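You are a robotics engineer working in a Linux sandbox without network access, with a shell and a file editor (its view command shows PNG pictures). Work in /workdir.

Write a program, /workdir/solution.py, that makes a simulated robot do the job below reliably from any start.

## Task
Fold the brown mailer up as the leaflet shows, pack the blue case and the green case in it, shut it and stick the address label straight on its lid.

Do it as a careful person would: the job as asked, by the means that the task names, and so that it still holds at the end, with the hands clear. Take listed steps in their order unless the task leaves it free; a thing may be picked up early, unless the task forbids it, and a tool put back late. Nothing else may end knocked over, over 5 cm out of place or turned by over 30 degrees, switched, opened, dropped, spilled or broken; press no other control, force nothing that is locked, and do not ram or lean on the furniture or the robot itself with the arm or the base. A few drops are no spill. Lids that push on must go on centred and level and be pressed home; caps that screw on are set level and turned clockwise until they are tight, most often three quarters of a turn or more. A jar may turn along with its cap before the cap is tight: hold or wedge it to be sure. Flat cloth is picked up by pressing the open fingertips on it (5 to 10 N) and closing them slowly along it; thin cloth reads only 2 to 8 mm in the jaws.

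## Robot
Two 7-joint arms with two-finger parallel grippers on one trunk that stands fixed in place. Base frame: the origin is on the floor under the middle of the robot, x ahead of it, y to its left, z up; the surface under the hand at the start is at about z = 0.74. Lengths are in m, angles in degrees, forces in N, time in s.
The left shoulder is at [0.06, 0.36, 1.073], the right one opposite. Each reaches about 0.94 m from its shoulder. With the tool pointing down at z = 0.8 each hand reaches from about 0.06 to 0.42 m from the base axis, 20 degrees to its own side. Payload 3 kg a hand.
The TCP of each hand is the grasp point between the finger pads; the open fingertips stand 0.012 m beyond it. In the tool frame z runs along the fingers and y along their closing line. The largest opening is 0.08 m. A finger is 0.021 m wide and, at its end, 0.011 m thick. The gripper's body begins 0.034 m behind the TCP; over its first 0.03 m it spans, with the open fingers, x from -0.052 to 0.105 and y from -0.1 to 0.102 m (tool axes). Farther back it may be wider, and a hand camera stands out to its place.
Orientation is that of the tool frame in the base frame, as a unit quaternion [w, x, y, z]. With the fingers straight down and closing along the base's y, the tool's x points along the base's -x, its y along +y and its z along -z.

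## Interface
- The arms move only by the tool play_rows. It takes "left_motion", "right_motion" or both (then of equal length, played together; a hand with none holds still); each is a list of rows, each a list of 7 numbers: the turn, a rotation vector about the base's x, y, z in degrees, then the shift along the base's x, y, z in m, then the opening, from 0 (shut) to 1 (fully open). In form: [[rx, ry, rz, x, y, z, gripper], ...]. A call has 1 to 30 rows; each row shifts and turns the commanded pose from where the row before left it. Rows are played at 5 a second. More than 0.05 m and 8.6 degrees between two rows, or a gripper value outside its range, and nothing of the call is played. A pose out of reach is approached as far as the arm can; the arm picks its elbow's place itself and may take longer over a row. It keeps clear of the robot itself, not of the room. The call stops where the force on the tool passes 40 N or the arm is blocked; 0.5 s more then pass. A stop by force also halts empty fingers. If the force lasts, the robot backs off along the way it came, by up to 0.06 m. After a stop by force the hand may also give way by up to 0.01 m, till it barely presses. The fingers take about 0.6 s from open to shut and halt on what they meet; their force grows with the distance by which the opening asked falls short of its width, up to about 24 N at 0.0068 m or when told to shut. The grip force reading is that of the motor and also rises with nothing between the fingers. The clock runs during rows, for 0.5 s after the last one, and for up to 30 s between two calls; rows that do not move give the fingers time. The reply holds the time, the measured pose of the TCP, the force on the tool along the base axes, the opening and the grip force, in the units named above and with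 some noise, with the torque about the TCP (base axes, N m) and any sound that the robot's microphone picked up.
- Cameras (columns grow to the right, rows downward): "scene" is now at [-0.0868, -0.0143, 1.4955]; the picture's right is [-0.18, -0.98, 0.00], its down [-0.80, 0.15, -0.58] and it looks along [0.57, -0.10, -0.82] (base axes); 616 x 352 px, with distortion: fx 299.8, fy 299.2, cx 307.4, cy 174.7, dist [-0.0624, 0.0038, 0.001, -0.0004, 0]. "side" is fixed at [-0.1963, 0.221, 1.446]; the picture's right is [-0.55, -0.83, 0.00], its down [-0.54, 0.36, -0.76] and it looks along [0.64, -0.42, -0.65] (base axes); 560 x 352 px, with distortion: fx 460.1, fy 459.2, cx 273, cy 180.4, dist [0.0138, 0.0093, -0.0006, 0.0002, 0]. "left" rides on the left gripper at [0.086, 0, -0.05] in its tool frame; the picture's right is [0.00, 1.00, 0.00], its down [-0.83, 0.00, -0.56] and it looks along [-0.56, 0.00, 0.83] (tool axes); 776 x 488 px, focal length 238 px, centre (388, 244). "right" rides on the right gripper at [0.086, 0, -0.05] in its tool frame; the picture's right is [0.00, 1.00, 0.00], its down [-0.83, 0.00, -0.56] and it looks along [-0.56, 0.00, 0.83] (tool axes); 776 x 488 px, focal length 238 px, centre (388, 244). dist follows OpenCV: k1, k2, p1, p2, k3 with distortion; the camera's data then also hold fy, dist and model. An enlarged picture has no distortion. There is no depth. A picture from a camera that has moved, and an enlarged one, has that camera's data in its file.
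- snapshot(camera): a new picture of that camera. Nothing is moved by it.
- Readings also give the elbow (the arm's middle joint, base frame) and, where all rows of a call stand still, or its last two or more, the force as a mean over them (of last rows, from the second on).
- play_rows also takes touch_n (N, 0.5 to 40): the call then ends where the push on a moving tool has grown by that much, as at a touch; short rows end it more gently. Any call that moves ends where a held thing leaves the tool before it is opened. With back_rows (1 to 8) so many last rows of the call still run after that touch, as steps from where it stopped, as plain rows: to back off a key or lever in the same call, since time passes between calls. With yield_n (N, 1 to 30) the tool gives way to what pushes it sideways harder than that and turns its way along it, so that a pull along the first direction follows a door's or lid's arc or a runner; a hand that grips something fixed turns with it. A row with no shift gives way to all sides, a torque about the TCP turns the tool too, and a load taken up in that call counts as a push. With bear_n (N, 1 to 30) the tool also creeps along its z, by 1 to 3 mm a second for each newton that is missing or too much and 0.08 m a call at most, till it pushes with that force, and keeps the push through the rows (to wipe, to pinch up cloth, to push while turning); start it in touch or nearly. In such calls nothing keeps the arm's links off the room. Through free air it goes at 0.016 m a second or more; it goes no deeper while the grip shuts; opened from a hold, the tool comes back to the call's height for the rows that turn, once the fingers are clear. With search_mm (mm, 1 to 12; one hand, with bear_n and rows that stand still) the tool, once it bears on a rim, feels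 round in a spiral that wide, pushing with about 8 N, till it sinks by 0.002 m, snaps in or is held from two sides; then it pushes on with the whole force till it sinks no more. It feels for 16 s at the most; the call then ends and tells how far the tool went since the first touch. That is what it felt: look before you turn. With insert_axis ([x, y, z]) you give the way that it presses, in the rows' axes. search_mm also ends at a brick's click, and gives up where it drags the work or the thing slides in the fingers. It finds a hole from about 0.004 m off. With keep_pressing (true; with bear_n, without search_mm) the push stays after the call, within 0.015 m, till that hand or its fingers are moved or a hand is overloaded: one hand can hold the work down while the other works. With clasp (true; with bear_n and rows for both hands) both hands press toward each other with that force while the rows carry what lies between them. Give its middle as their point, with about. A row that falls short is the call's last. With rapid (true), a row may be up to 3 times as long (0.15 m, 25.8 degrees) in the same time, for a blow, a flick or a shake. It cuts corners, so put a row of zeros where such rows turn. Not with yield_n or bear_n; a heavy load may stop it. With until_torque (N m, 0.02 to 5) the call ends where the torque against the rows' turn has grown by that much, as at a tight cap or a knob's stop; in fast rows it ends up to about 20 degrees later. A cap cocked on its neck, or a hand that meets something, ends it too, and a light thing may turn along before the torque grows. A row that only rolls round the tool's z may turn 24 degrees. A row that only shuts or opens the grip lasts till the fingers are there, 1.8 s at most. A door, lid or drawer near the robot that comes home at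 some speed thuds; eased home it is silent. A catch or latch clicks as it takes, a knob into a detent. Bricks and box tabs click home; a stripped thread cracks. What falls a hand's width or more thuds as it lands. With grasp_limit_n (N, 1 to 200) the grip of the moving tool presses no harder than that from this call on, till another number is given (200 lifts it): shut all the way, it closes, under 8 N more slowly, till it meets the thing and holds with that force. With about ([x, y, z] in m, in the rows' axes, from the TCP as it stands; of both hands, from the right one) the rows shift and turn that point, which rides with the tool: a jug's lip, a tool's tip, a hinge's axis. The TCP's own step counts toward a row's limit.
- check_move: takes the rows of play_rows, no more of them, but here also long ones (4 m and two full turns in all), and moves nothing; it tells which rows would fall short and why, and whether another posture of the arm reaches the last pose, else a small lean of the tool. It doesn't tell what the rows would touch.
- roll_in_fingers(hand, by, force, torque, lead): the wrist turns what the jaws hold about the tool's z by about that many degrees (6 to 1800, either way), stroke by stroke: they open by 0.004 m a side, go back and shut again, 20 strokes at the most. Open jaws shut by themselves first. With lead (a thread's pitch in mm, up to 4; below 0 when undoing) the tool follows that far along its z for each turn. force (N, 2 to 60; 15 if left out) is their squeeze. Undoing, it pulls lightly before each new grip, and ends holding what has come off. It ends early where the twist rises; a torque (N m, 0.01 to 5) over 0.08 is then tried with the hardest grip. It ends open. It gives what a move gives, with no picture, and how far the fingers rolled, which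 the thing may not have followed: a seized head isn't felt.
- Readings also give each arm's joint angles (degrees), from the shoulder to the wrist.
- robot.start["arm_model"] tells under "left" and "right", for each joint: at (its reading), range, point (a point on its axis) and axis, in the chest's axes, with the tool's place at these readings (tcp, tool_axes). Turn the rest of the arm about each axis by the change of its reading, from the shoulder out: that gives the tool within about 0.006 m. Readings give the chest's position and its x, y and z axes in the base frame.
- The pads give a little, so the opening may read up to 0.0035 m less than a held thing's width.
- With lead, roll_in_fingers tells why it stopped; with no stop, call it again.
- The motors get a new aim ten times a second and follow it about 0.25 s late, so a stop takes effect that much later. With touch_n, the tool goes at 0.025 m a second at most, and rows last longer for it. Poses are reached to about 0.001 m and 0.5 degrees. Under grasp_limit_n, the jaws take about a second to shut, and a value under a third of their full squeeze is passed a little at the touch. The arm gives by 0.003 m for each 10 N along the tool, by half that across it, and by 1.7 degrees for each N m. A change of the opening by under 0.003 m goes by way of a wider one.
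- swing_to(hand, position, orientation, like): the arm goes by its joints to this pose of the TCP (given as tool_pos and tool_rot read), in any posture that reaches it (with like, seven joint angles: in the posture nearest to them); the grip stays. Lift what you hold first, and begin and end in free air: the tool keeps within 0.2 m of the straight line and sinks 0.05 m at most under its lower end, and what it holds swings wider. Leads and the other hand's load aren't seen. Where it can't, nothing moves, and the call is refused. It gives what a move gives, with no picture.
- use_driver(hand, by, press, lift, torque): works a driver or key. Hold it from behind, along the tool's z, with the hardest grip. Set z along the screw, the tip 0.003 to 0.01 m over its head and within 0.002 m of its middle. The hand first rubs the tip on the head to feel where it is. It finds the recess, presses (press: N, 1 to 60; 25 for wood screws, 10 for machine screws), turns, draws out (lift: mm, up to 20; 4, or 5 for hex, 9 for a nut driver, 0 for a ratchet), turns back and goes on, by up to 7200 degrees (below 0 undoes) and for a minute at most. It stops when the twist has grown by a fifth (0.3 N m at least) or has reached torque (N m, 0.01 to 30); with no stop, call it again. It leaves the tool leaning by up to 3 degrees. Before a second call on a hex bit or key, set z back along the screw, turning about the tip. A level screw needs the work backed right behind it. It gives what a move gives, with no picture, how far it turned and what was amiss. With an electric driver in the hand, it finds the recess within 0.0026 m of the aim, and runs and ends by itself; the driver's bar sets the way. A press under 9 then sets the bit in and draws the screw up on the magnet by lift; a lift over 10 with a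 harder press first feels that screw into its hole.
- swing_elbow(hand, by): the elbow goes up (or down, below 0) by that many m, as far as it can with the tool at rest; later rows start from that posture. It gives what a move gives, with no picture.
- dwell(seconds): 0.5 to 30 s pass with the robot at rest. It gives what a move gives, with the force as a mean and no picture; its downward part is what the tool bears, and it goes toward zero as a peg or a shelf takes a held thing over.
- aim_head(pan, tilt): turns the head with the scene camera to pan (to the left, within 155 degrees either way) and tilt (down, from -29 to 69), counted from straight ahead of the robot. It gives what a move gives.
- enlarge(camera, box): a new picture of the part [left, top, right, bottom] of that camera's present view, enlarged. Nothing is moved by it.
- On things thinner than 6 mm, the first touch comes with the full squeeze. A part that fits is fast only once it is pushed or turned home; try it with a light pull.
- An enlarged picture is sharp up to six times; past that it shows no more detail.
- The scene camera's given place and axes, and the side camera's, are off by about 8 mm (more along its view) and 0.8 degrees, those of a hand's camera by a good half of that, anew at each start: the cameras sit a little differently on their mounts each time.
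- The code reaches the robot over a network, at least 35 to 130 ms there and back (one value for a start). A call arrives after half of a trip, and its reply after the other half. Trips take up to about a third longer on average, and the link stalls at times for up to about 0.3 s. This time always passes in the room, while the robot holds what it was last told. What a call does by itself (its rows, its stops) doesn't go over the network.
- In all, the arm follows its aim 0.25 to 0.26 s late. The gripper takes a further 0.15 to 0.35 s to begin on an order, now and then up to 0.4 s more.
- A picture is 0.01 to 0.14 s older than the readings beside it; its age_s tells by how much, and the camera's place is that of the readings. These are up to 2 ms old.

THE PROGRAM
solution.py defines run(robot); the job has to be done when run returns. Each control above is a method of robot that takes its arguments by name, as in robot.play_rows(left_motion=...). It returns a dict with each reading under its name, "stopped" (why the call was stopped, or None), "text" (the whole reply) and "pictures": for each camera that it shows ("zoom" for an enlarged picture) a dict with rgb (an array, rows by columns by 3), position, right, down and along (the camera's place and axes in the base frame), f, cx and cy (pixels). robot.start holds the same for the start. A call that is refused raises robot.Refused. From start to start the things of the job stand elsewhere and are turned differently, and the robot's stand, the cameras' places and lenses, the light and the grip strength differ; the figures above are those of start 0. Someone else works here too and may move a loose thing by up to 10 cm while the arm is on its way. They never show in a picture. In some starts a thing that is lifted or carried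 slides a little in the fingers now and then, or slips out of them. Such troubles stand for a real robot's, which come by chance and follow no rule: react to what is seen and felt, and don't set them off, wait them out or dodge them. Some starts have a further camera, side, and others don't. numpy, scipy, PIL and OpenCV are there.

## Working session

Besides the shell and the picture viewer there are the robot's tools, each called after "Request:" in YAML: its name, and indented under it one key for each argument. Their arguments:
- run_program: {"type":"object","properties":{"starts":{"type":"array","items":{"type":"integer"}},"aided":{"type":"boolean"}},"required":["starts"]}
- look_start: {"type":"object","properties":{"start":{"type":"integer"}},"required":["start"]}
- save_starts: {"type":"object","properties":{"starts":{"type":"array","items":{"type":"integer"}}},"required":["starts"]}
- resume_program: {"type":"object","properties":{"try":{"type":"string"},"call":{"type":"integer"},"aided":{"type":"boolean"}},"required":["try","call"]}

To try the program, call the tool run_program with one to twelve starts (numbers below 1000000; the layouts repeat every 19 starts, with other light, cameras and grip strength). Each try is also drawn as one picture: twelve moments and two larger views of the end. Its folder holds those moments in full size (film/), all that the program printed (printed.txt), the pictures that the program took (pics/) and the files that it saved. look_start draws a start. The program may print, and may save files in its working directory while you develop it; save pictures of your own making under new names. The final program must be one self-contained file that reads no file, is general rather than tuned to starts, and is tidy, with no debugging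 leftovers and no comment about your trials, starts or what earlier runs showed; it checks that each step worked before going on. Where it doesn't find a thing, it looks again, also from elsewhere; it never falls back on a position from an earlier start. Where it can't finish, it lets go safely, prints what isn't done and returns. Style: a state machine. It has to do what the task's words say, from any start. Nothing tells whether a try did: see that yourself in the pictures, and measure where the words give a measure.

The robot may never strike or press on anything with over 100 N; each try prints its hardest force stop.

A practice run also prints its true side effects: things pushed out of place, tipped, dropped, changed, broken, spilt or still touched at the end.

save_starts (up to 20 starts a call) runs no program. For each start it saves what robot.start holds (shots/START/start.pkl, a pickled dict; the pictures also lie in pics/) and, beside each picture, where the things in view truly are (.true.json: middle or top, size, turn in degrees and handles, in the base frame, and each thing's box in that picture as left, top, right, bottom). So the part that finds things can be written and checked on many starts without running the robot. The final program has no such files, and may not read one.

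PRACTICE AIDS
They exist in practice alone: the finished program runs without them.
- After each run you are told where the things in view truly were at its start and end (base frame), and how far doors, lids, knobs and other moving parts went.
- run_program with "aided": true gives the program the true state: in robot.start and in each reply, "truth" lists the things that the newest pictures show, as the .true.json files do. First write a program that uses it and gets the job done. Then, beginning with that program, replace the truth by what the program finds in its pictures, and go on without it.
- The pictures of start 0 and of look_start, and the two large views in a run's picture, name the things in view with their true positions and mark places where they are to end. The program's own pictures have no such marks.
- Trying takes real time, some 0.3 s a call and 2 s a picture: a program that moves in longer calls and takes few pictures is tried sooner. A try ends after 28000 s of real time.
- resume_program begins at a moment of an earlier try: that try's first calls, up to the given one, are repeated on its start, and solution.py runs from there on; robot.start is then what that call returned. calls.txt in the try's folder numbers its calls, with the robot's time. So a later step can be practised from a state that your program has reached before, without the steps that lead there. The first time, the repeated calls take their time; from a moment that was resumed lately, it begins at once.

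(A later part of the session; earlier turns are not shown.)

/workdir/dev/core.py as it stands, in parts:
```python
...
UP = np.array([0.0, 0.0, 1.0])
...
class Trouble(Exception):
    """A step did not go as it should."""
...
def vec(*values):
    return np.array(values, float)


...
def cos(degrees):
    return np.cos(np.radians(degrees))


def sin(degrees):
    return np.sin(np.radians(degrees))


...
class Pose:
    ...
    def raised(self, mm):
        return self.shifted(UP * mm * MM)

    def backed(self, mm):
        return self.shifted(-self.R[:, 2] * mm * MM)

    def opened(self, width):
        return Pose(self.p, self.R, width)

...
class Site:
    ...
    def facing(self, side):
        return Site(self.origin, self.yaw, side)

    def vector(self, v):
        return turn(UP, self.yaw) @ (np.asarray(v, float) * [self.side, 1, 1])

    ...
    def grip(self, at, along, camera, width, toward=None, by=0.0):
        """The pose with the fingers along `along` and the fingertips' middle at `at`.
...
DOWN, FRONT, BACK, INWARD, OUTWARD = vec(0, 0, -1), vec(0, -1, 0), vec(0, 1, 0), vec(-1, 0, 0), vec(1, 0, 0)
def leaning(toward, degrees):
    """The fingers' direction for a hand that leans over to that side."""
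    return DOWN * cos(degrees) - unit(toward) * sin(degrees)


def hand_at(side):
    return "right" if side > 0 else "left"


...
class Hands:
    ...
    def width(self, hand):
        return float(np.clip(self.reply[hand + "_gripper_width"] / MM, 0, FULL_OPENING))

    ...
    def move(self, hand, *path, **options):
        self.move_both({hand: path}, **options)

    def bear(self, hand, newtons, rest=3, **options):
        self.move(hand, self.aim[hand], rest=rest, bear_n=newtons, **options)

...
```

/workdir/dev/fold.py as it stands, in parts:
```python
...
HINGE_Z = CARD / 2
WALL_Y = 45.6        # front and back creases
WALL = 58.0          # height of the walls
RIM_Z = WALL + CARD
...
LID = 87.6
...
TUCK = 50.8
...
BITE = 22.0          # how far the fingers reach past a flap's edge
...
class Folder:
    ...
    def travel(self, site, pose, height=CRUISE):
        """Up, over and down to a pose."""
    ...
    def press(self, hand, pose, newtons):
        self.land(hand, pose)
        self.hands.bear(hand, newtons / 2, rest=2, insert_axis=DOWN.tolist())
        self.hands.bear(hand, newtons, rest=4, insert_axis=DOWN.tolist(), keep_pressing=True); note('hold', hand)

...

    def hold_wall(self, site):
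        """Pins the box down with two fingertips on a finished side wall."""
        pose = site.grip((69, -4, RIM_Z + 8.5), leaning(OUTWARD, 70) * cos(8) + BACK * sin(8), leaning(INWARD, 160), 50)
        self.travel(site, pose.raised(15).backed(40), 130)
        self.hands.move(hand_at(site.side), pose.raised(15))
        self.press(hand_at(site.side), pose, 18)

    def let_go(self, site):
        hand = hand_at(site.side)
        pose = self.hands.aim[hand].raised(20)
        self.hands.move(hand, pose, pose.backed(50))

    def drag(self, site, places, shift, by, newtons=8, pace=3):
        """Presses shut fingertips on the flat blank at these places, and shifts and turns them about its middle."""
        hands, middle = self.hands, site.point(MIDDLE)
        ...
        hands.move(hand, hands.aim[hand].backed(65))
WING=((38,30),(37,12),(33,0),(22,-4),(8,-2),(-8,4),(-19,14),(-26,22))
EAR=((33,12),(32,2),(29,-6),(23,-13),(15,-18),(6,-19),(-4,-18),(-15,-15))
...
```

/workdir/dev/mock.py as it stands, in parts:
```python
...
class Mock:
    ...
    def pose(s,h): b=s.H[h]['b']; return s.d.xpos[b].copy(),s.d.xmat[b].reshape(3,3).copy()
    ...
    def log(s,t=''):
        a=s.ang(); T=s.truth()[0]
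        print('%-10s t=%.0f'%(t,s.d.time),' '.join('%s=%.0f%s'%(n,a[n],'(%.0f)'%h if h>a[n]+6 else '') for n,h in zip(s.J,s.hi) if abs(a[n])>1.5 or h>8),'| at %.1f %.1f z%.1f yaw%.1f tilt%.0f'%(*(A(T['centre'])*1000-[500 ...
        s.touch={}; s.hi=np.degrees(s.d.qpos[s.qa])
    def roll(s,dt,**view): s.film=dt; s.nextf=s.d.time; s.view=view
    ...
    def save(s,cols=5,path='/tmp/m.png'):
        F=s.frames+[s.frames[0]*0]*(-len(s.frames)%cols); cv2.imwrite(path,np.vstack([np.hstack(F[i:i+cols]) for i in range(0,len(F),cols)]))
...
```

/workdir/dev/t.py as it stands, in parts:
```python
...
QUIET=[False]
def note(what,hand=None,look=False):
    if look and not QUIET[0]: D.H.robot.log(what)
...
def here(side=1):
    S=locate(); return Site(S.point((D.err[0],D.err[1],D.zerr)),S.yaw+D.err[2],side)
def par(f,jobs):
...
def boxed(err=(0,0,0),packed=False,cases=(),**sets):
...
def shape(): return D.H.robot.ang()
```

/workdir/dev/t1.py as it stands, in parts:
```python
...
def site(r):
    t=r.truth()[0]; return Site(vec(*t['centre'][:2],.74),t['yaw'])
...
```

View /tmp/m.png

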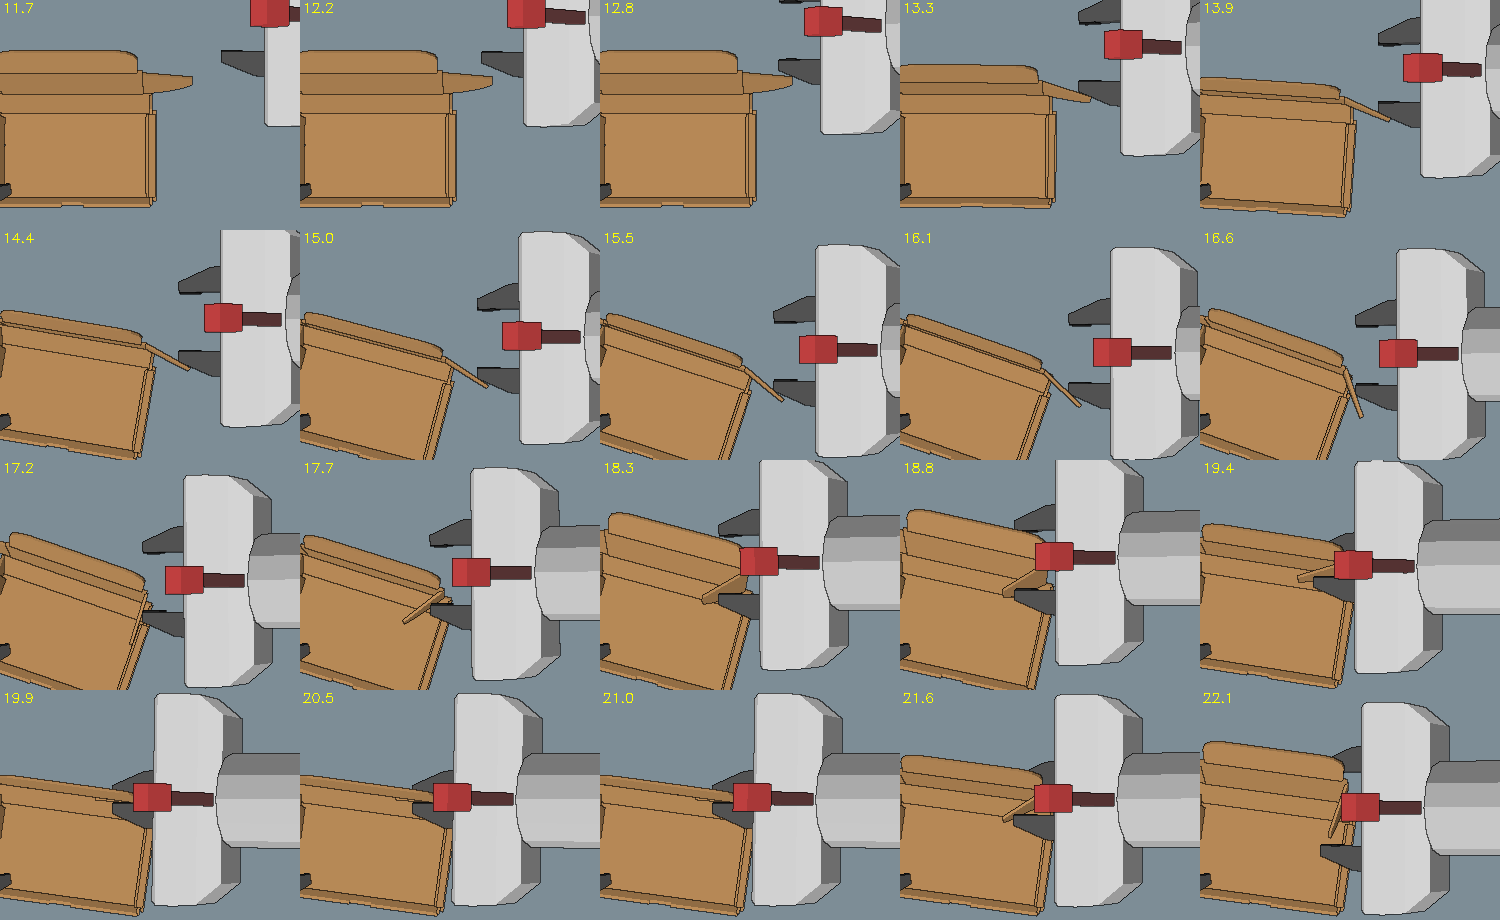

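```bash
cd /workdir/dev; python - <<'E'
s=open('fold.py').read()
a=s.index("    def hold_wall(self, site):"); b=s.index("    def let_go(self, site):")
s=s[:a]+'''    def hold_wall(self, site):
        """Pins the box down with two fingertips on a finished side wall."""
        self.hold_rim(site, site.grip((66, -6, RIM_Z + 7), leaning(OUTWARD, 70) * cos(9) + BACK * sin(9), leaning(INWARD, 160), 46))

    def hold_corner(self, site):
        """Pins the box down at the front end of a side wall, clear of the lid's wing."""
        self.hold_rim(site, site.grip((69, -32, RIM_Z + 8), leaning(OUTWARD, 70), UP, 0))

    def hold_rim(self, site, pose):
        self.travel(site, pose.raised(15).backed(40), 130)
        self.hands.move(hand_at(site.side), pose.raised(15))
        self.press(hand_at(site.side), pose, 24)

'''+s[b:]
s=s.replace("WING=((38",'''
    def lower_case(self, site, level):
        """Takes the held case into the box; the hand's body nudges the lid back."""
        hands, hand = self.hands, hand_at(site.side)

        def jaws(y, z, width=0):
            return site.grip((6, y, z), DOWN, OUTWARD, width)

        hands.move(hand, jaws(-52, 130), jaws(-52, 76), step=25, patience=0); note('before', hand)
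        hands.move(hand, jaws(-2, 72), jaws(-1, 60), step=10, patience=0); note('nudged', hand, 'now')
        hands.move(hand, jaws(0, level), step=6, patience=0); note('lowered', hand, 'now')
        hands.move(hand, jaws(0, level, 59), rest=2); note('released', hand, 'now')
        hands.move(hand, jaws(-1, 72, 59), jaws(-52, 80, 59), jaws(-52, 130, 59), step=20)

    def crease_tuck(self, site, slope):
        """Pinches the tuck of the open lid and bends it forward about its crease."""
        hands, hand = self.hands, hand_at(site.side)

        def jaws(slope, lean, width=0):
            reach = TUCK - BITE
            return site.grip((10, WALL_Y + (WALL + LID) * cos(slope) - reach * sin(lean), HINGE_Z + (WALL + LID) * sin(slope) + reach * cos(lean)),
                             leaning(FRONT, lean), OUTWARD, width)

        self.travel(site, jaws(slope, 0, 80).raised(50))
        hands.move(hand, jaws(slope, 0, 80), step=20)
        hands.move(hand, jaws(slope, 0), rest=1); note('pinch', hand, 'now')
        if not 0.5 < hands.width(hand) < 5:
            raise Trouble("the tuck flap is not between the fingers")
        taut = dict(bear_n=3, insert_axis=site.vector((0, cos(68), sin(68))).tolist())
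        hands.move(hand, *[jaws(at, lean) for at, lean in zip(np.linspace(slope, 63, 10), np.linspace(0, 72, 10))], swing=4, **taut); note('bent', hand, 'now')
        hands.move(hand, jaws(68, 52), jaws(74, 40), jaws(78, 38)); note('back', hand, 'now')
        hands.move(hand, jaws(78, 38, 36), rest=1)
        hands.move(hand, hands.aim[hand].backed(45))

    def roof(self, site, lid, tuck, reach, back=90):
        """The pose with one fingertip on the lid and one on the tuck, `reach` mm from their crease. `lid` is the lid's slope."""
        def along(angle):
            return vec(0, cos(angle), sin(angle))

        crease = vec(0, WALL_Y, HINGE_Z) + WALL * along(back) + LID * along(lid)
        rear = crease - 24 * along(lid) + HINGE_Z * along(lid - 90)
        front = crease + reach * along(lid + tuck) + HINGE_Z * along(lid + tuck - 90)
        return site.grip((rear + front) / 2, np.cross(rear - front, OUTWARD), OUTWARD, np.linalg.norm(rear - front))

    def behind_lid(self, site, lid, back, lean=0, width=78):
        """The pose with the rear fingertip on the lid and the jaws open over the tuck."""
        at = vec(0, WALL_Y, HINGE_Z) + sum(length * vec(0, cos(a), sin(a)) for length, a in ((WALL, back), (LID - 24, lid), (HINGE_Z, lid - 90)))
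        return site.grip(at, leaning(FRONT, lean), OUTWARD, width, BACK, width / 2)

    def tip_lid(self, site):
        """Pushes the lid forward with the rear finger, till its wings are about to enter."""
        hands, hand = self.hands, hand_at(site.side)
        start = self.behind_lid(site, 62, 66, -20)
        hands.move(hand, hands.aim[hand].raised(45).opened(78), start.raised(80), start.raised(10))
        hands.move(hand, *[self.behind_lid(site, *stage) for stage in ((62, 66, -20), (78, 74, -20), (92, 82, -20), (105, 88, -18), (118, 90, -15))], step=8); note('tipped', hand, 'now')

    def tuck_in(self, site):
        """Bends the tuck in with the front finger while the rear one takes the lid down."""
        hands, hand = self.hands, hand_at(site.side)
        hands.move(hand, self.behind_lid(site, 127, 90, -12), self.behind_lid(site, 135, 90, -10, 70), step=6); note('135', hand, 'now')
        hands.move(hand, *[self.roof(site, 135, tuck, 34) for tuck in (52, 62, 72, 82, 92)], step=4, swing=3); note('92', hand, 'now')
        hands.move(hand, *[self.roof(site, 135, tuck, 34) for tuck in (100, 108, 114)], step=4, swing=3); note('114', hand, 'now')
        hands.move(hand, *[self.roof(site, *stage) for stage in ((141, 114, 33), (147, 113, 31), (153, 111, 28), (158, 108, 24))], step=4, swing=3); note('in', hand, 'now')
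        hands.move(hand, *[self.roof(site, *stage) for stage in ((163, 104, 18), (168, 100, 11))], step=4, swing=3); note('168', hand, 'now')
        hands.move(hand, *[self.behind_lid(site, lid, 90, lean, width) for lid, lean, width in ((170, 0, 36), (175, -8, 40), (179, -12, 40))], step=4, swing=3); note('179', hand, 'now')
        hands.bear(hand, 8, rest=8, insert_axis=DOWN.tolist()); note('home', hand, 'now')
        hands.move(hand, hands.aim[hand].raised(15), step=4)
        hands.move(hand, hands.aim[hand].raised(60))
WING=((38''')
open('fold.py','w').write(s)
E
cat > t13.py <<'E'
exec(open('/workdir/dev/t.py').read())
def f(err,film=False,kw={}):
    r,H,F=boxed(err,packed=True,**{**dict(rw=100,lw=100,bw=80,lid=0),**kw}); QUIET[0]=not film
    F.hold_corner(here(-1)); r.log('hold')
    if film: r.roll(film,az=-90,el=0,size=.34,at=(.5,0,.86)); r.nextf+=2.5
    try:
        a=shape(); F.crease_tuck(here(),a['bw']+a['lid']*.6); r.log('creased')
        S=here(); F.tip_lid(S); F.let_go(S.facing(-1)); F.tuck_in(S); r.log('end')
    finally:
        if r.frames: r.frames=r.frames[-30:]; r.save(6)
par(f,eval(sys.argv[1]))
E
time python t13.py "[((0,0,0),1.2)]"
```

```text
((0, 0, 0), 1.2) hold       t=9 fw=84 bw=81 tuck=-8(0) rw=100 lw=100 | at -0.2 0.0 z0.1 yaw0.1 tilt0  | Lfin-lwt:6
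pinch      t=13 fw=84 bw=81 tuck=9 rw=100 lw=100 | at -0.1 0.1 z0.1 yaw0.2 tilt0  | Lfin-lwt:6 Rpad-tuck:6
bent       t=17 fw=84 bw=81 lid=-28(-0) tuck=100 rw=100 lw=100 | at 2.0 0.4 z0.0 yaw1.0 tilt0  | Rpad-tuck:16 Lfin-lwt:11
back       t=19 fw=84 bw=81 lid=-4 tuck=51(100) rw=100 lw=100 | at 1.9 0.3 z0.1 yaw0.8 tilt0  | Rpad-tuck:16 Lfin-lwt:12
creased    t=20 fw=84 bw=81 lid=-7 tuck=51 rw=100 lw=100 | at 1.8 0.3 z0.1 yaw0.8 tilt0  | Lfin-lwt:12
tipped     t=26 fw=84 bw=82 lid=40 tuck=51(61) rw=100 lw=100 | at 0.3 -0.4 z1.1 yaw-0.2 tilt1  | Lfin-lwt:11 Rbod-tuck:1 Rpad-lid:2
135        t=29 fw=84 bw=82 lid=47 tuck=50 rw=100 lw=100 | at -11.9 0.7 z0.1 yaw0.4 tilt0  | Rpad-lid:4 Lfin-lwt:9 Rpad-tuck:1
92         t=32 fw=84 bw=82 lid=36(47) tuck=92 rw=100 lw=100 | at -14.6 0.7 z0.0 yaw0.5 tilt0  | Rpad-lid:28 Rpad-tuck:27 Rfin-lid:5
114        t=34 fw=84 bw=82 lid=36 tuck=109 rw=100 lw=100 | at -14.6 0.7 z0.0 yaw0.5 tilt0  | Rpad-lid:15 Rpad-tuck:22
in         t=36 fw=84 bw=82 lid=65 tuck=93(109) rw=100 lw=100 | at -14.1 0.7 z5.7 yaw0.5 tilt7  | Rpad-lid:17 Rpad-tuck:20
168        t=38 fw=84 bw=82 lid=80 tuck=65(93) rw=100 lw=100 | at -12.5 0.7 z12.1 yaw0.5 tilt16  | Rpad-lid:19 Rpad-tuck:23 Rfin-fw:3
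179        t=41 fw=84 bw=82 lid=97 tuck=-23(65) rw=100 lw=100 | at 26.0 1.3 z-0.0 yaw0.7 tilt0  | Rpad-lid:18 Rpad-tuck:27 Rfin-lid:16 Rfin-tuck:5
home       t=43 fw=84 bw=82 lid=101 tuck=-26 rw=100 lw=100 | at 26.0 1.3 z-0.0 yaw0.7 tilt0  | Rpad-tuck:4 Rfin-tuck:5
end        t=45 fw=84 bw=83 lid=54(101) tuck=22 rw=100 lw=100 | at 12.3 1.1 z-0.0 yaw0.7 tilt0  | Rpad-tuck:4 Rfin-tuck:5
real	0m44.857s
user	0m44.312s
sys	0m0.324s
```

View /tmp/m.png

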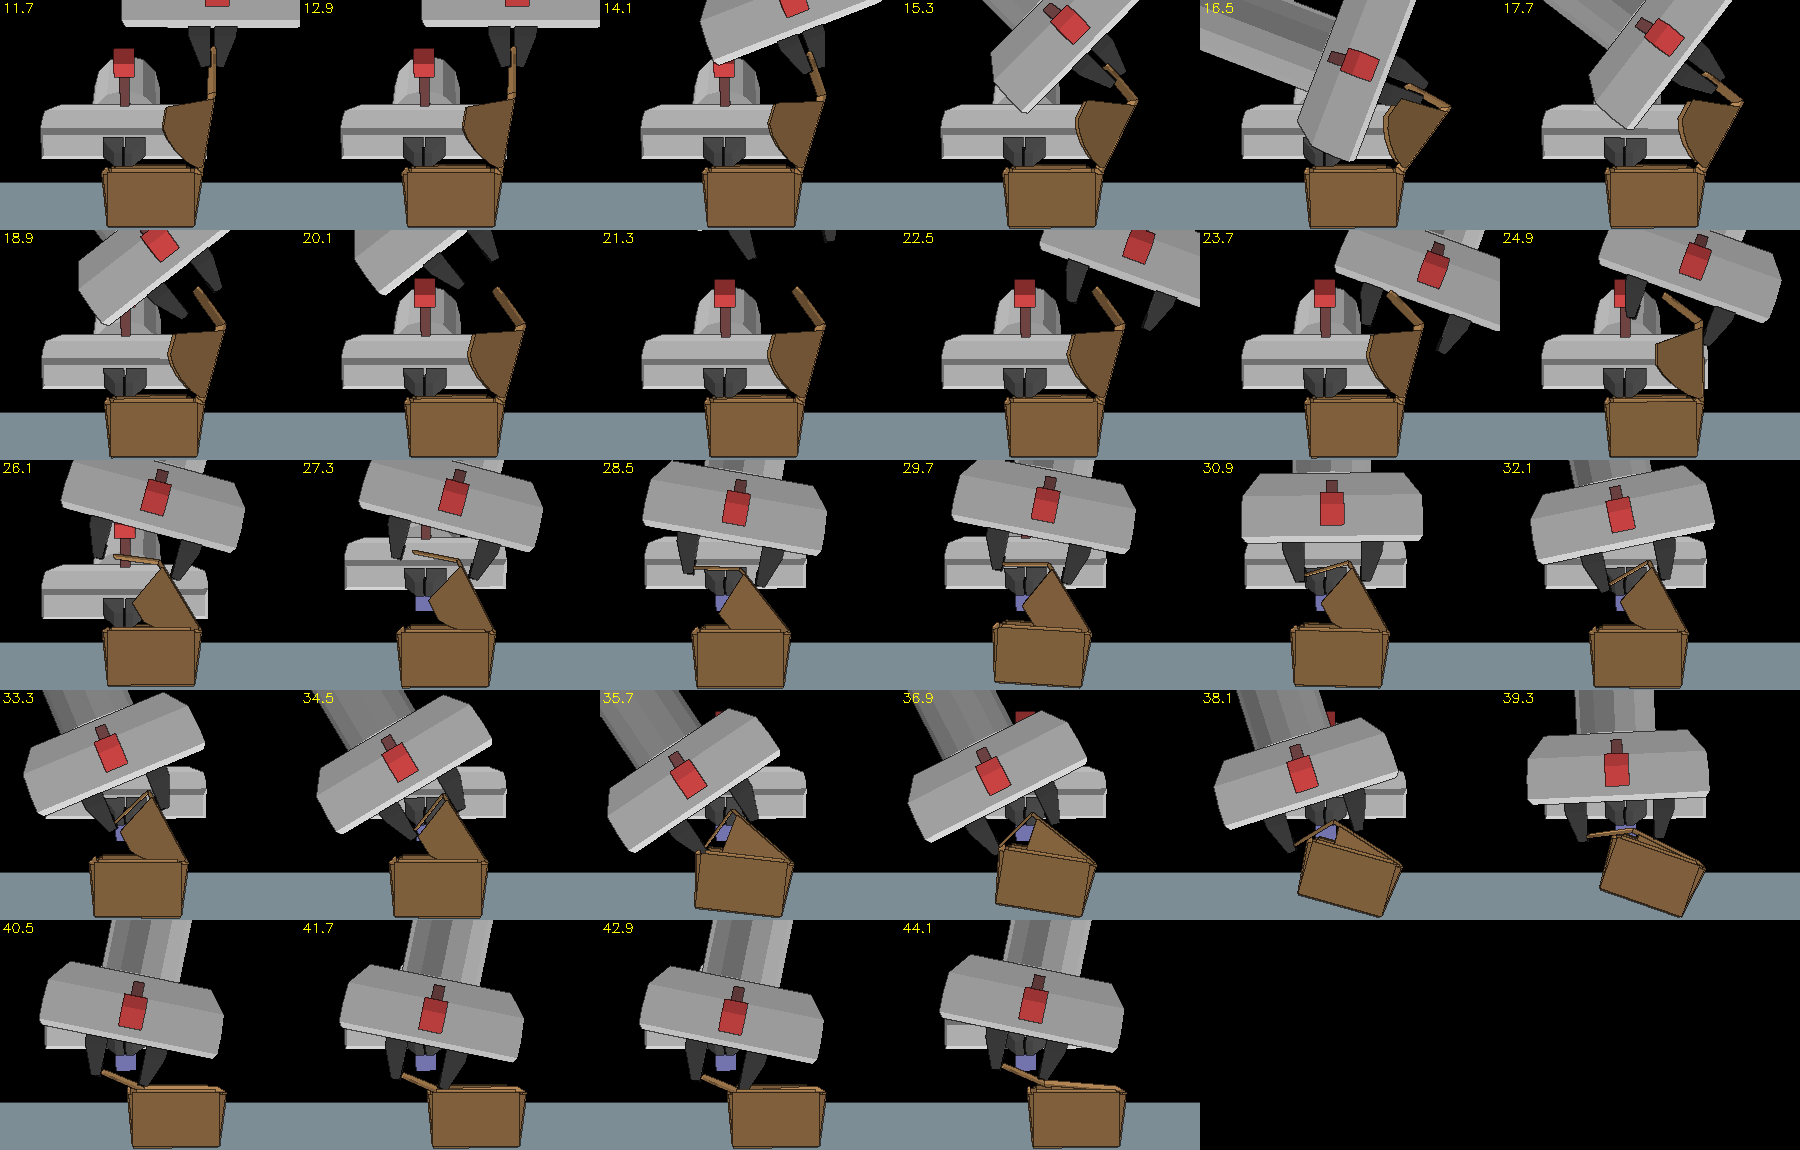

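```bash
cd /workdir/dev; python - <<'E'
s=open('fold.py').read()
a=s.index("    def roof(self, site, lid"); b=s.index("WING=((38")
s=s[:a]+'''    def roof(self, site, back, lid, tuck, reach=32, lean=None):
        """The pose with one fingertip on the lid and one on the tuck, `reach` mm from their crease.

        `back` and `lid` are the slopes of back wall and lid. With `lean`, the rear finger stays in the air.
        """
        def along(angle):
            return vec(0, cos(angle), sin(angle))

        crease = vec(0, WALL_Y, HINGE_Z) + WALL * along(back) + LID * along(lid)
        rear = crease - 26 * along(lid) + HINGE_Z * along(lid - 90)
        front = crease + reach * along(lid + tuck) + HINGE_Z * along(lid + tuck - 90)
        if lean is not None:
            return site.grip(front, leaning(FRONT, lean), OUTWARD, 52, FRONT, 26)
        return site.grip((rear + front) / 2, np.cross(rear - front, OUTWARD), OUTWARD, np.linalg.norm(rear - front))

    def tip_lid(self, site, back, lid):
        """Pushes the lid forward by its tuck, till the wings are about to enter."""
        hands, hand = self.hands, hand_at(site.side)
        start = self.roof(site, back, lid - 8, 48, lean=-14)
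        hands.move(hand, hands.aim[hand].raised(45).opened(52), start.raised(45), start.raised(8))
        hands.move(hand, *[self.roof(site, back, *stage, lean=-14) for stage in zip(np.linspace(lid - 4, 116, 6), np.linspace(50, 60, 6))], step=7); note('tipped', hand, 'now')

    def tuck_in(self, site, back):
        """Bends the tuck in with the front finger while the rear one takes the lid down."""
        hands, hand = self.hands, hand_at(site.side)
        hands.move(hand, self.roof(site, back, 126, 61, lean=-14), self.roof(site, back, 136, 62), step=6); note('135', hand, 'now')
        hands.move(hand, *[self.roof(site, back, 136, tuck) for tuck in (72, 82, 92)], step=4, swing=3); note('92', hand, 'now')
        hands.move(hand, *[self.roof(site, back, 137, tuck) for tuck in (100, 108)], step=4, swing=3); note('108', hand, 'now')
        hands.move(hand, *[self.roof(site, back, *stage) for stage in ((142, 109, 32), (148, 109, 31), (153, 108, 30), (157, 106, 28))], step=4, swing=3); note('in', hand, 'now')
        hands.move(hand, *[self.behind_lid(site, back, *stage) for stage in ((159, 26, 44), (163, 16, 48), (168, 5, 50))], step=4, swing=3); note('168', hand, 'now')
        hands.move(hand, *[self.behind_lid(site, back, *stage) for stage in ((173, -5, 50), (178, -12, 50))], step=4, swing=3); note('178', hand, 'now')
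        hands.bear(hand, 8, rest=8, insert_axis=DOWN.tolist()); note('home', hand, 'now')
        hands.move(hand, hands.aim[hand].raised(15), step=4)
        hands.move(hand, hands.aim[hand].raised(60))

    def behind_lid(self, site, back, lid, lean, width):
        """The pose with only the rear fingertip on the lid."""
        at = vec(0, WALL_Y, HINGE_Z) + sum(length * vec(0, cos(a), sin(a)) for length, a in ((WALL, back), (LID - 26, lid), (HINGE_Z, lid - 90)))
        return site.grip(at, leaning(FRONT, lean), OUTWARD, width, BACK, width / 2)
'''+s[b:]
open('fold.py','w').write(s)
E
cat > t13.py <<'E'
exec(open('/workdir/dev/t.py').read())
def f(err,film=False,kw={}):
    r,H,F=boxed(err,packed=True,**{**dict(rw=100,lw=100,bw=80,lid=-6,tuck=51),**kw}); QUIET[0]=not film
    F.hold_corner(here(-1)); F.travel(here(),here().grip((0,0,230),DOWN,OUTWARD,52))
    if film: r.roll(film,az=-90,el=0,size=.28,at=(.5,0,.84)); r.nextf+=3
    try:
        a=shape(); S=here(); F.tip_lid(S,a['bw'],a['bw']+a['lid']); F.let_go(S.facing(-1)); F.tuck_in(S,a['bw']); r.log('end')
    finally:
        if r.frames: r.frames=r.frames[-24:]; r.save(6)
par(f,eval(sys.argv[1]))
E
time python t13.py "[((0,0,0),1.)]"
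```

```text
((0, 0, 0), 1.0) tipped     t=17 fw=84 bw=81 lid=36 tuck=56 rw=100 lw=100 | at -0.2 0.1 z0.1 yaw0.1 tilt0  | Lfin-lwt:6 Rfin-tuck:1
135        t=20 fw=84 bw=81 lid=56 tuck=58 rw=100 lw=100 | at -0.2 0.1 z-0.0 yaw0.1 tilt0  | Rfin-tuck:1 Lfin-lwt:6
92         t=22 fw=84 bw=82 lid=62 tuck=64 rw=100 lw=100 | at 12.1 0.3 z-0.0 yaw0.1 tilt0  | Rfin-tuck:1
108        t=23 fw=84 bw=82 lid=66 tuck=64 rw=100 lw=100 | at 21.6 0.4 z-0.0 yaw0.1 tilt0  | Rfin-tuck:1 Rpad-lid:1
in         t=25 fw=84 bw=82 lid=80 tuck=60 rw=100 lw=100 | at 22.5 0.4 z0.1 yaw0.1 tilt0  | Rfin-tuck:1 Rpad-lid:1
168        t=28 fw=84 bw=82 lid=88 tuck=44(62) rw=100 lw=100 | at 20.5 0.3 z0.1 yaw0.1 tilt0  | Rfin-lid:2 Rpad-lid:1 Rfin-tuck:0
178        t=30 fw=84 bw=82 lid=94 tuck=16(44) rw=100 lw=100 | at 20.0 0.3 z0.0 yaw0.1 tilt0  | Rfin-lid:5
home       t=32 fw=84 bw=82 lid=93 tuck=18 rw=100 lw=100 | at 20.0 0.3 z0.0 yaw0.1 tilt0  | Rfin-lid:5
end        t=34 fw=84 bw=83 lid=49(93) tuck=40 rw=100 lw=100 | at 2.3 0.3 z-0.0 yaw0.0 tilt0  | Rfin-lid:4
real	0m29.536s
user	0m29.389s
sys	0m0.259s
```

View /tmp/m.png

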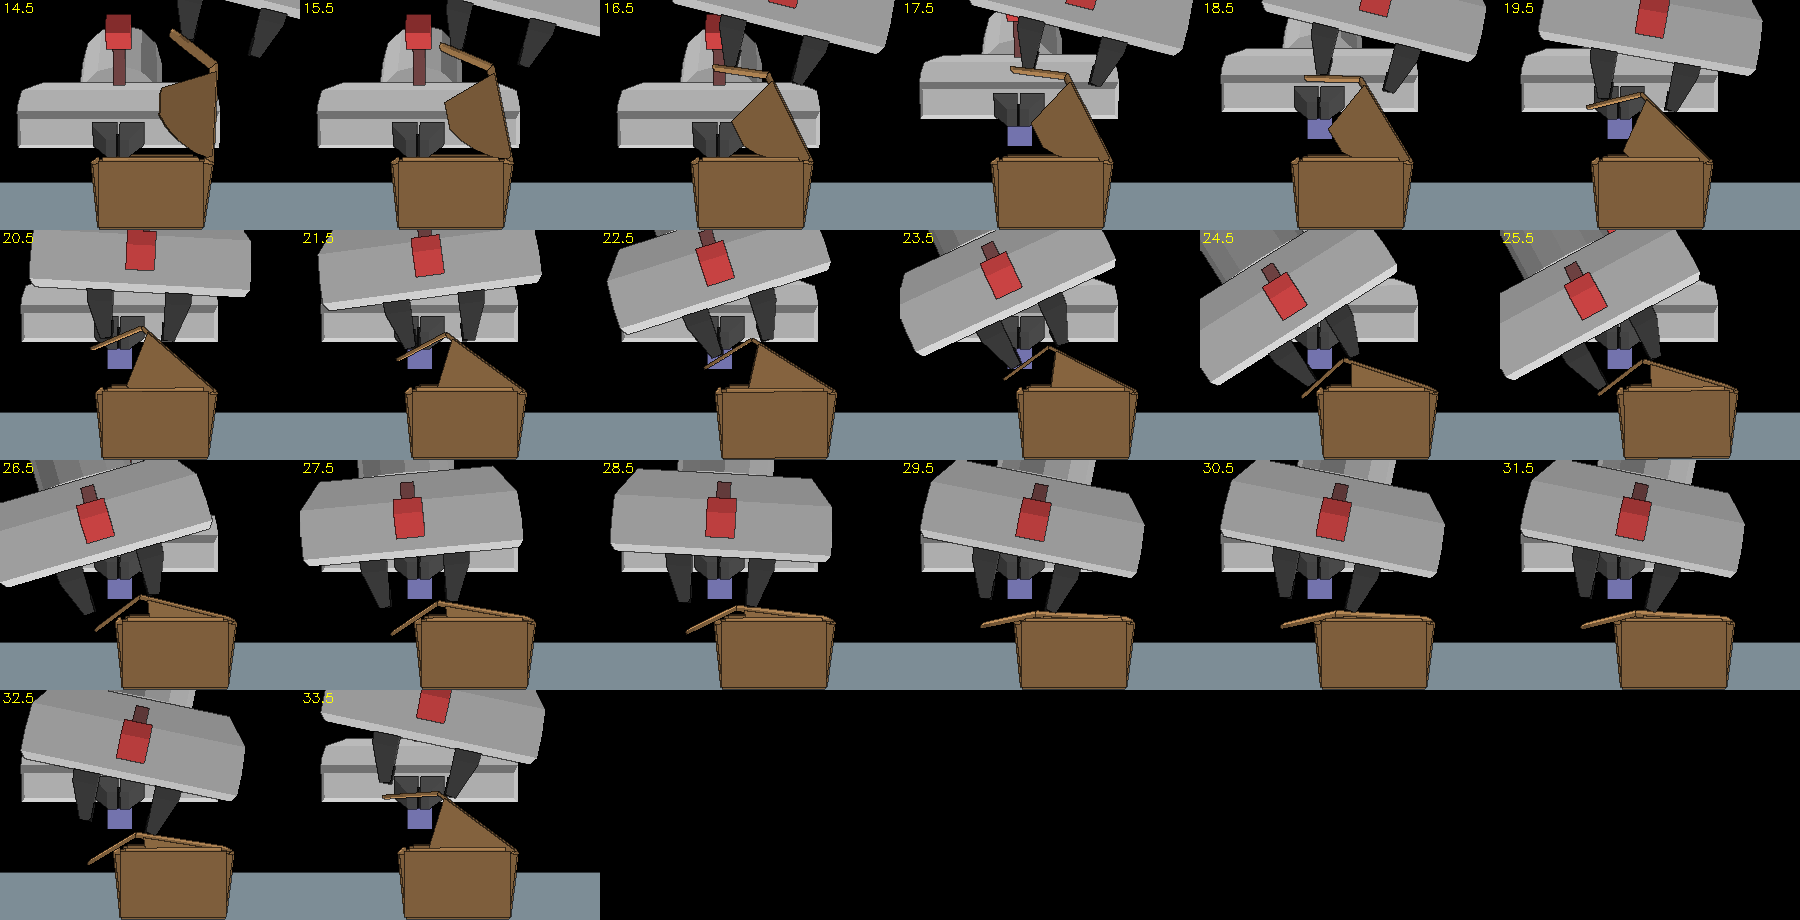

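```bash
cd /workdir/dev; python - <<'E'
s=open('fold.py').read()
a=s.index("    def roof(self, site, back"); b=s.index("    def behind_lid(self")
s=s[:a]+'''    def roof(self, site, back, lid, tuck, reach=30, lean=None, width=52):
        """The pose with one fingertip on the lid and one on the tuck, `reach` mm from their crease.

        `back` and `lid` are the slopes of back wall and lid. With `lean`, the rear finger stays in the air.
        """
        def along(angle):
            return vec(0, cos(angle), sin(angle))

        crease = vec(0, WALL_Y, HINGE_Z) + WALL * along(back) + LID * along(lid)
        rear = crease - 26 * along(lid) + HINGE_Z * along(lid - 90)
        front = crease + reach * along(lid + tuck) + HINGE_Z * along(lid + tuck - 90)
        if lean is not None:
            return site.grip(front, leaning(FRONT, lean), OUTWARD, width, FRONT, width / 2)
        return site.grip((rear + front) / 2, np.cross(rear - front, OUTWARD), OUTWARD, np.linalg.norm(rear - front))

    def tip_lid(self, site, back, lid):
        """Pushes the lid forward by its tuck and bends the tuck in, till both lie between the fingertips."""
        hands, hand = self.hands, hand_at(site.side)
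        start = self.roof(site, back, lid - 8, 48, lean=-25)
        hands.move(hand, hands.aim[hand].raised(45).opened(52), start.raised(45), start.raised(8))
        hands.move(hand, *[self.roof(site, back, *stage, 30, lean) for *stage, lean in ((lid - 4, 50, -25), (90, 55, -22), (102, 60, -16), (112, 66, -8))], step=7); note('tipped', hand, 'now')
        hands.move(hand, *[self.roof(site, back, *stage, 30, lean) for *stage, lean in ((118, 76, 4), (121, 87, 16), (122, 97, 28), (122, 106, 38))], step=5, swing=4); note('bent', hand, 'now')
        hands.move(hand, self.roof(site, back, 122, 110), rest=2); note('roof', hand, 'now')

    def tuck_in(self, site, back):
        """Takes the lid down till the tuck is behind the front wall, then presses it home."""
        hands, hand = self.hands, hand_at(site.side)
        hands.move(hand, *[self.roof(site, back, lid, 110) for lid in (128, 134, 140, 146)], step=5, swing=3); note('146', hand, 'now')
        hands.move(hand, *[self.roof(site, back, lid, 110) for lid in (151, 156)], step=4, swing=3); note('in', hand, 'now')
        hands.move(hand, *[self.behind_lid(site, back, *stage) for stage in ((158, 30, 42), (162, 20, 48), (168, 5, 50))], step=4, swing=3); note('168', hand, 'now')
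        hands.move(hand, *[self.behind_lid(site, back, *stage) for stage in ((173, -5, 50), (178, -12, 50))], step=4, swing=3); note('178', hand, 'now')
        hands.bear(hand, 8, rest=8, insert_axis=DOWN.tolist()); note('home', hand, 'now')
        hands.move(hand, hands.aim[hand].raised(15), step=4)
        hands.move(hand, hands.aim[hand].raised(60))

'''+s[b:]
open('fold.py','w').write(s)
E
time python t13.py "[((0,0,0),1.),((0,0,0),0,dict(bw=70))]"
```

```text
((0, 0, 0), 1.0) tipped     t=17 fw=84 bw=81 lid=33 tuck=59 rw=100 lw=100 | at -0.2 0.1 z0.1 yaw0.1 tilt0  | Lfin-lwt:6 Rfin-tuck:1
bent       t=20 fw=84 bw=81 lid=43 tuck=100 rw=100 lw=100 | at 0.5 0.4 z0.0 yaw0.5 tilt0  | Rfin-tuck:6 Lfin-lwt:6
roof       t=22 fw=84 bw=81 lid=43 tuck=102 rw=100 lw=100 | at 1.5 1.0 z0.0 yaw1.2 tilt0  | Rfin-tuck:6 Lfin-lwt:12 Rpad-tuck:6
146        t=25 fw=84 bw=82 lid=72 tuck=69(102) rw=100 lw=100 | at 18.2 1.2 z-0.0 yaw0.9 tilt0  | Rpad-tuck:6 Lfin-lwt:10 Rfin-tuck:2 Rpad-lid:1
in         t=26 fw=84 bw=82 lid=80 tuck=65 rw=100 lw=100 | at 20.0 1.2 z0.0 yaw0.8 tilt0  | Rfin-tuck:4
168        t=29 fw=84 bw=82 lid=88 tuck=45(66) rw=100 lw=100 | at 19.3 1.1 z0.1 yaw0.6 tilt0  | Rfin-tuck:3 Rpad-lid:2 Rfin-lid:2
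178        t=31 fw=84 bw=82 lid=94 tuck=17(45) rw=100 lw=100 | at 19.0 1.1 z0.0 yaw0.6 tilt0  | Rfin-lid:6
home       t=33 fw=84 bw=83 lid=93 tuck=20 rw=100 lw=100 | at 19.0 1.1 z0.0 yaw0.6 tilt0  | Rfin-lid:6
end        t=35 fw=84 bw=83 lid=49(93) tuck=42 rw=100 lw=100 | at 1.0 0.9 z0.0 yaw0.2 tilt0  | Rfin-lid:4
((0, 0, 0), 0, {'bw': 70}) end        t=36 fw=85 bw=66 lid=59(111) tuck=49(91) rw=100 lw=100 | at -10.0 0.6 z0.0 yaw0.2 tilt0  | Lfin-lwt:7 Rfin-tuck:4 Rpad-tuck:0 Rpad-lid:5 Rfin-lid:4
real	0m37.226s
user	1m6.263s
sys	0m0.399s
```

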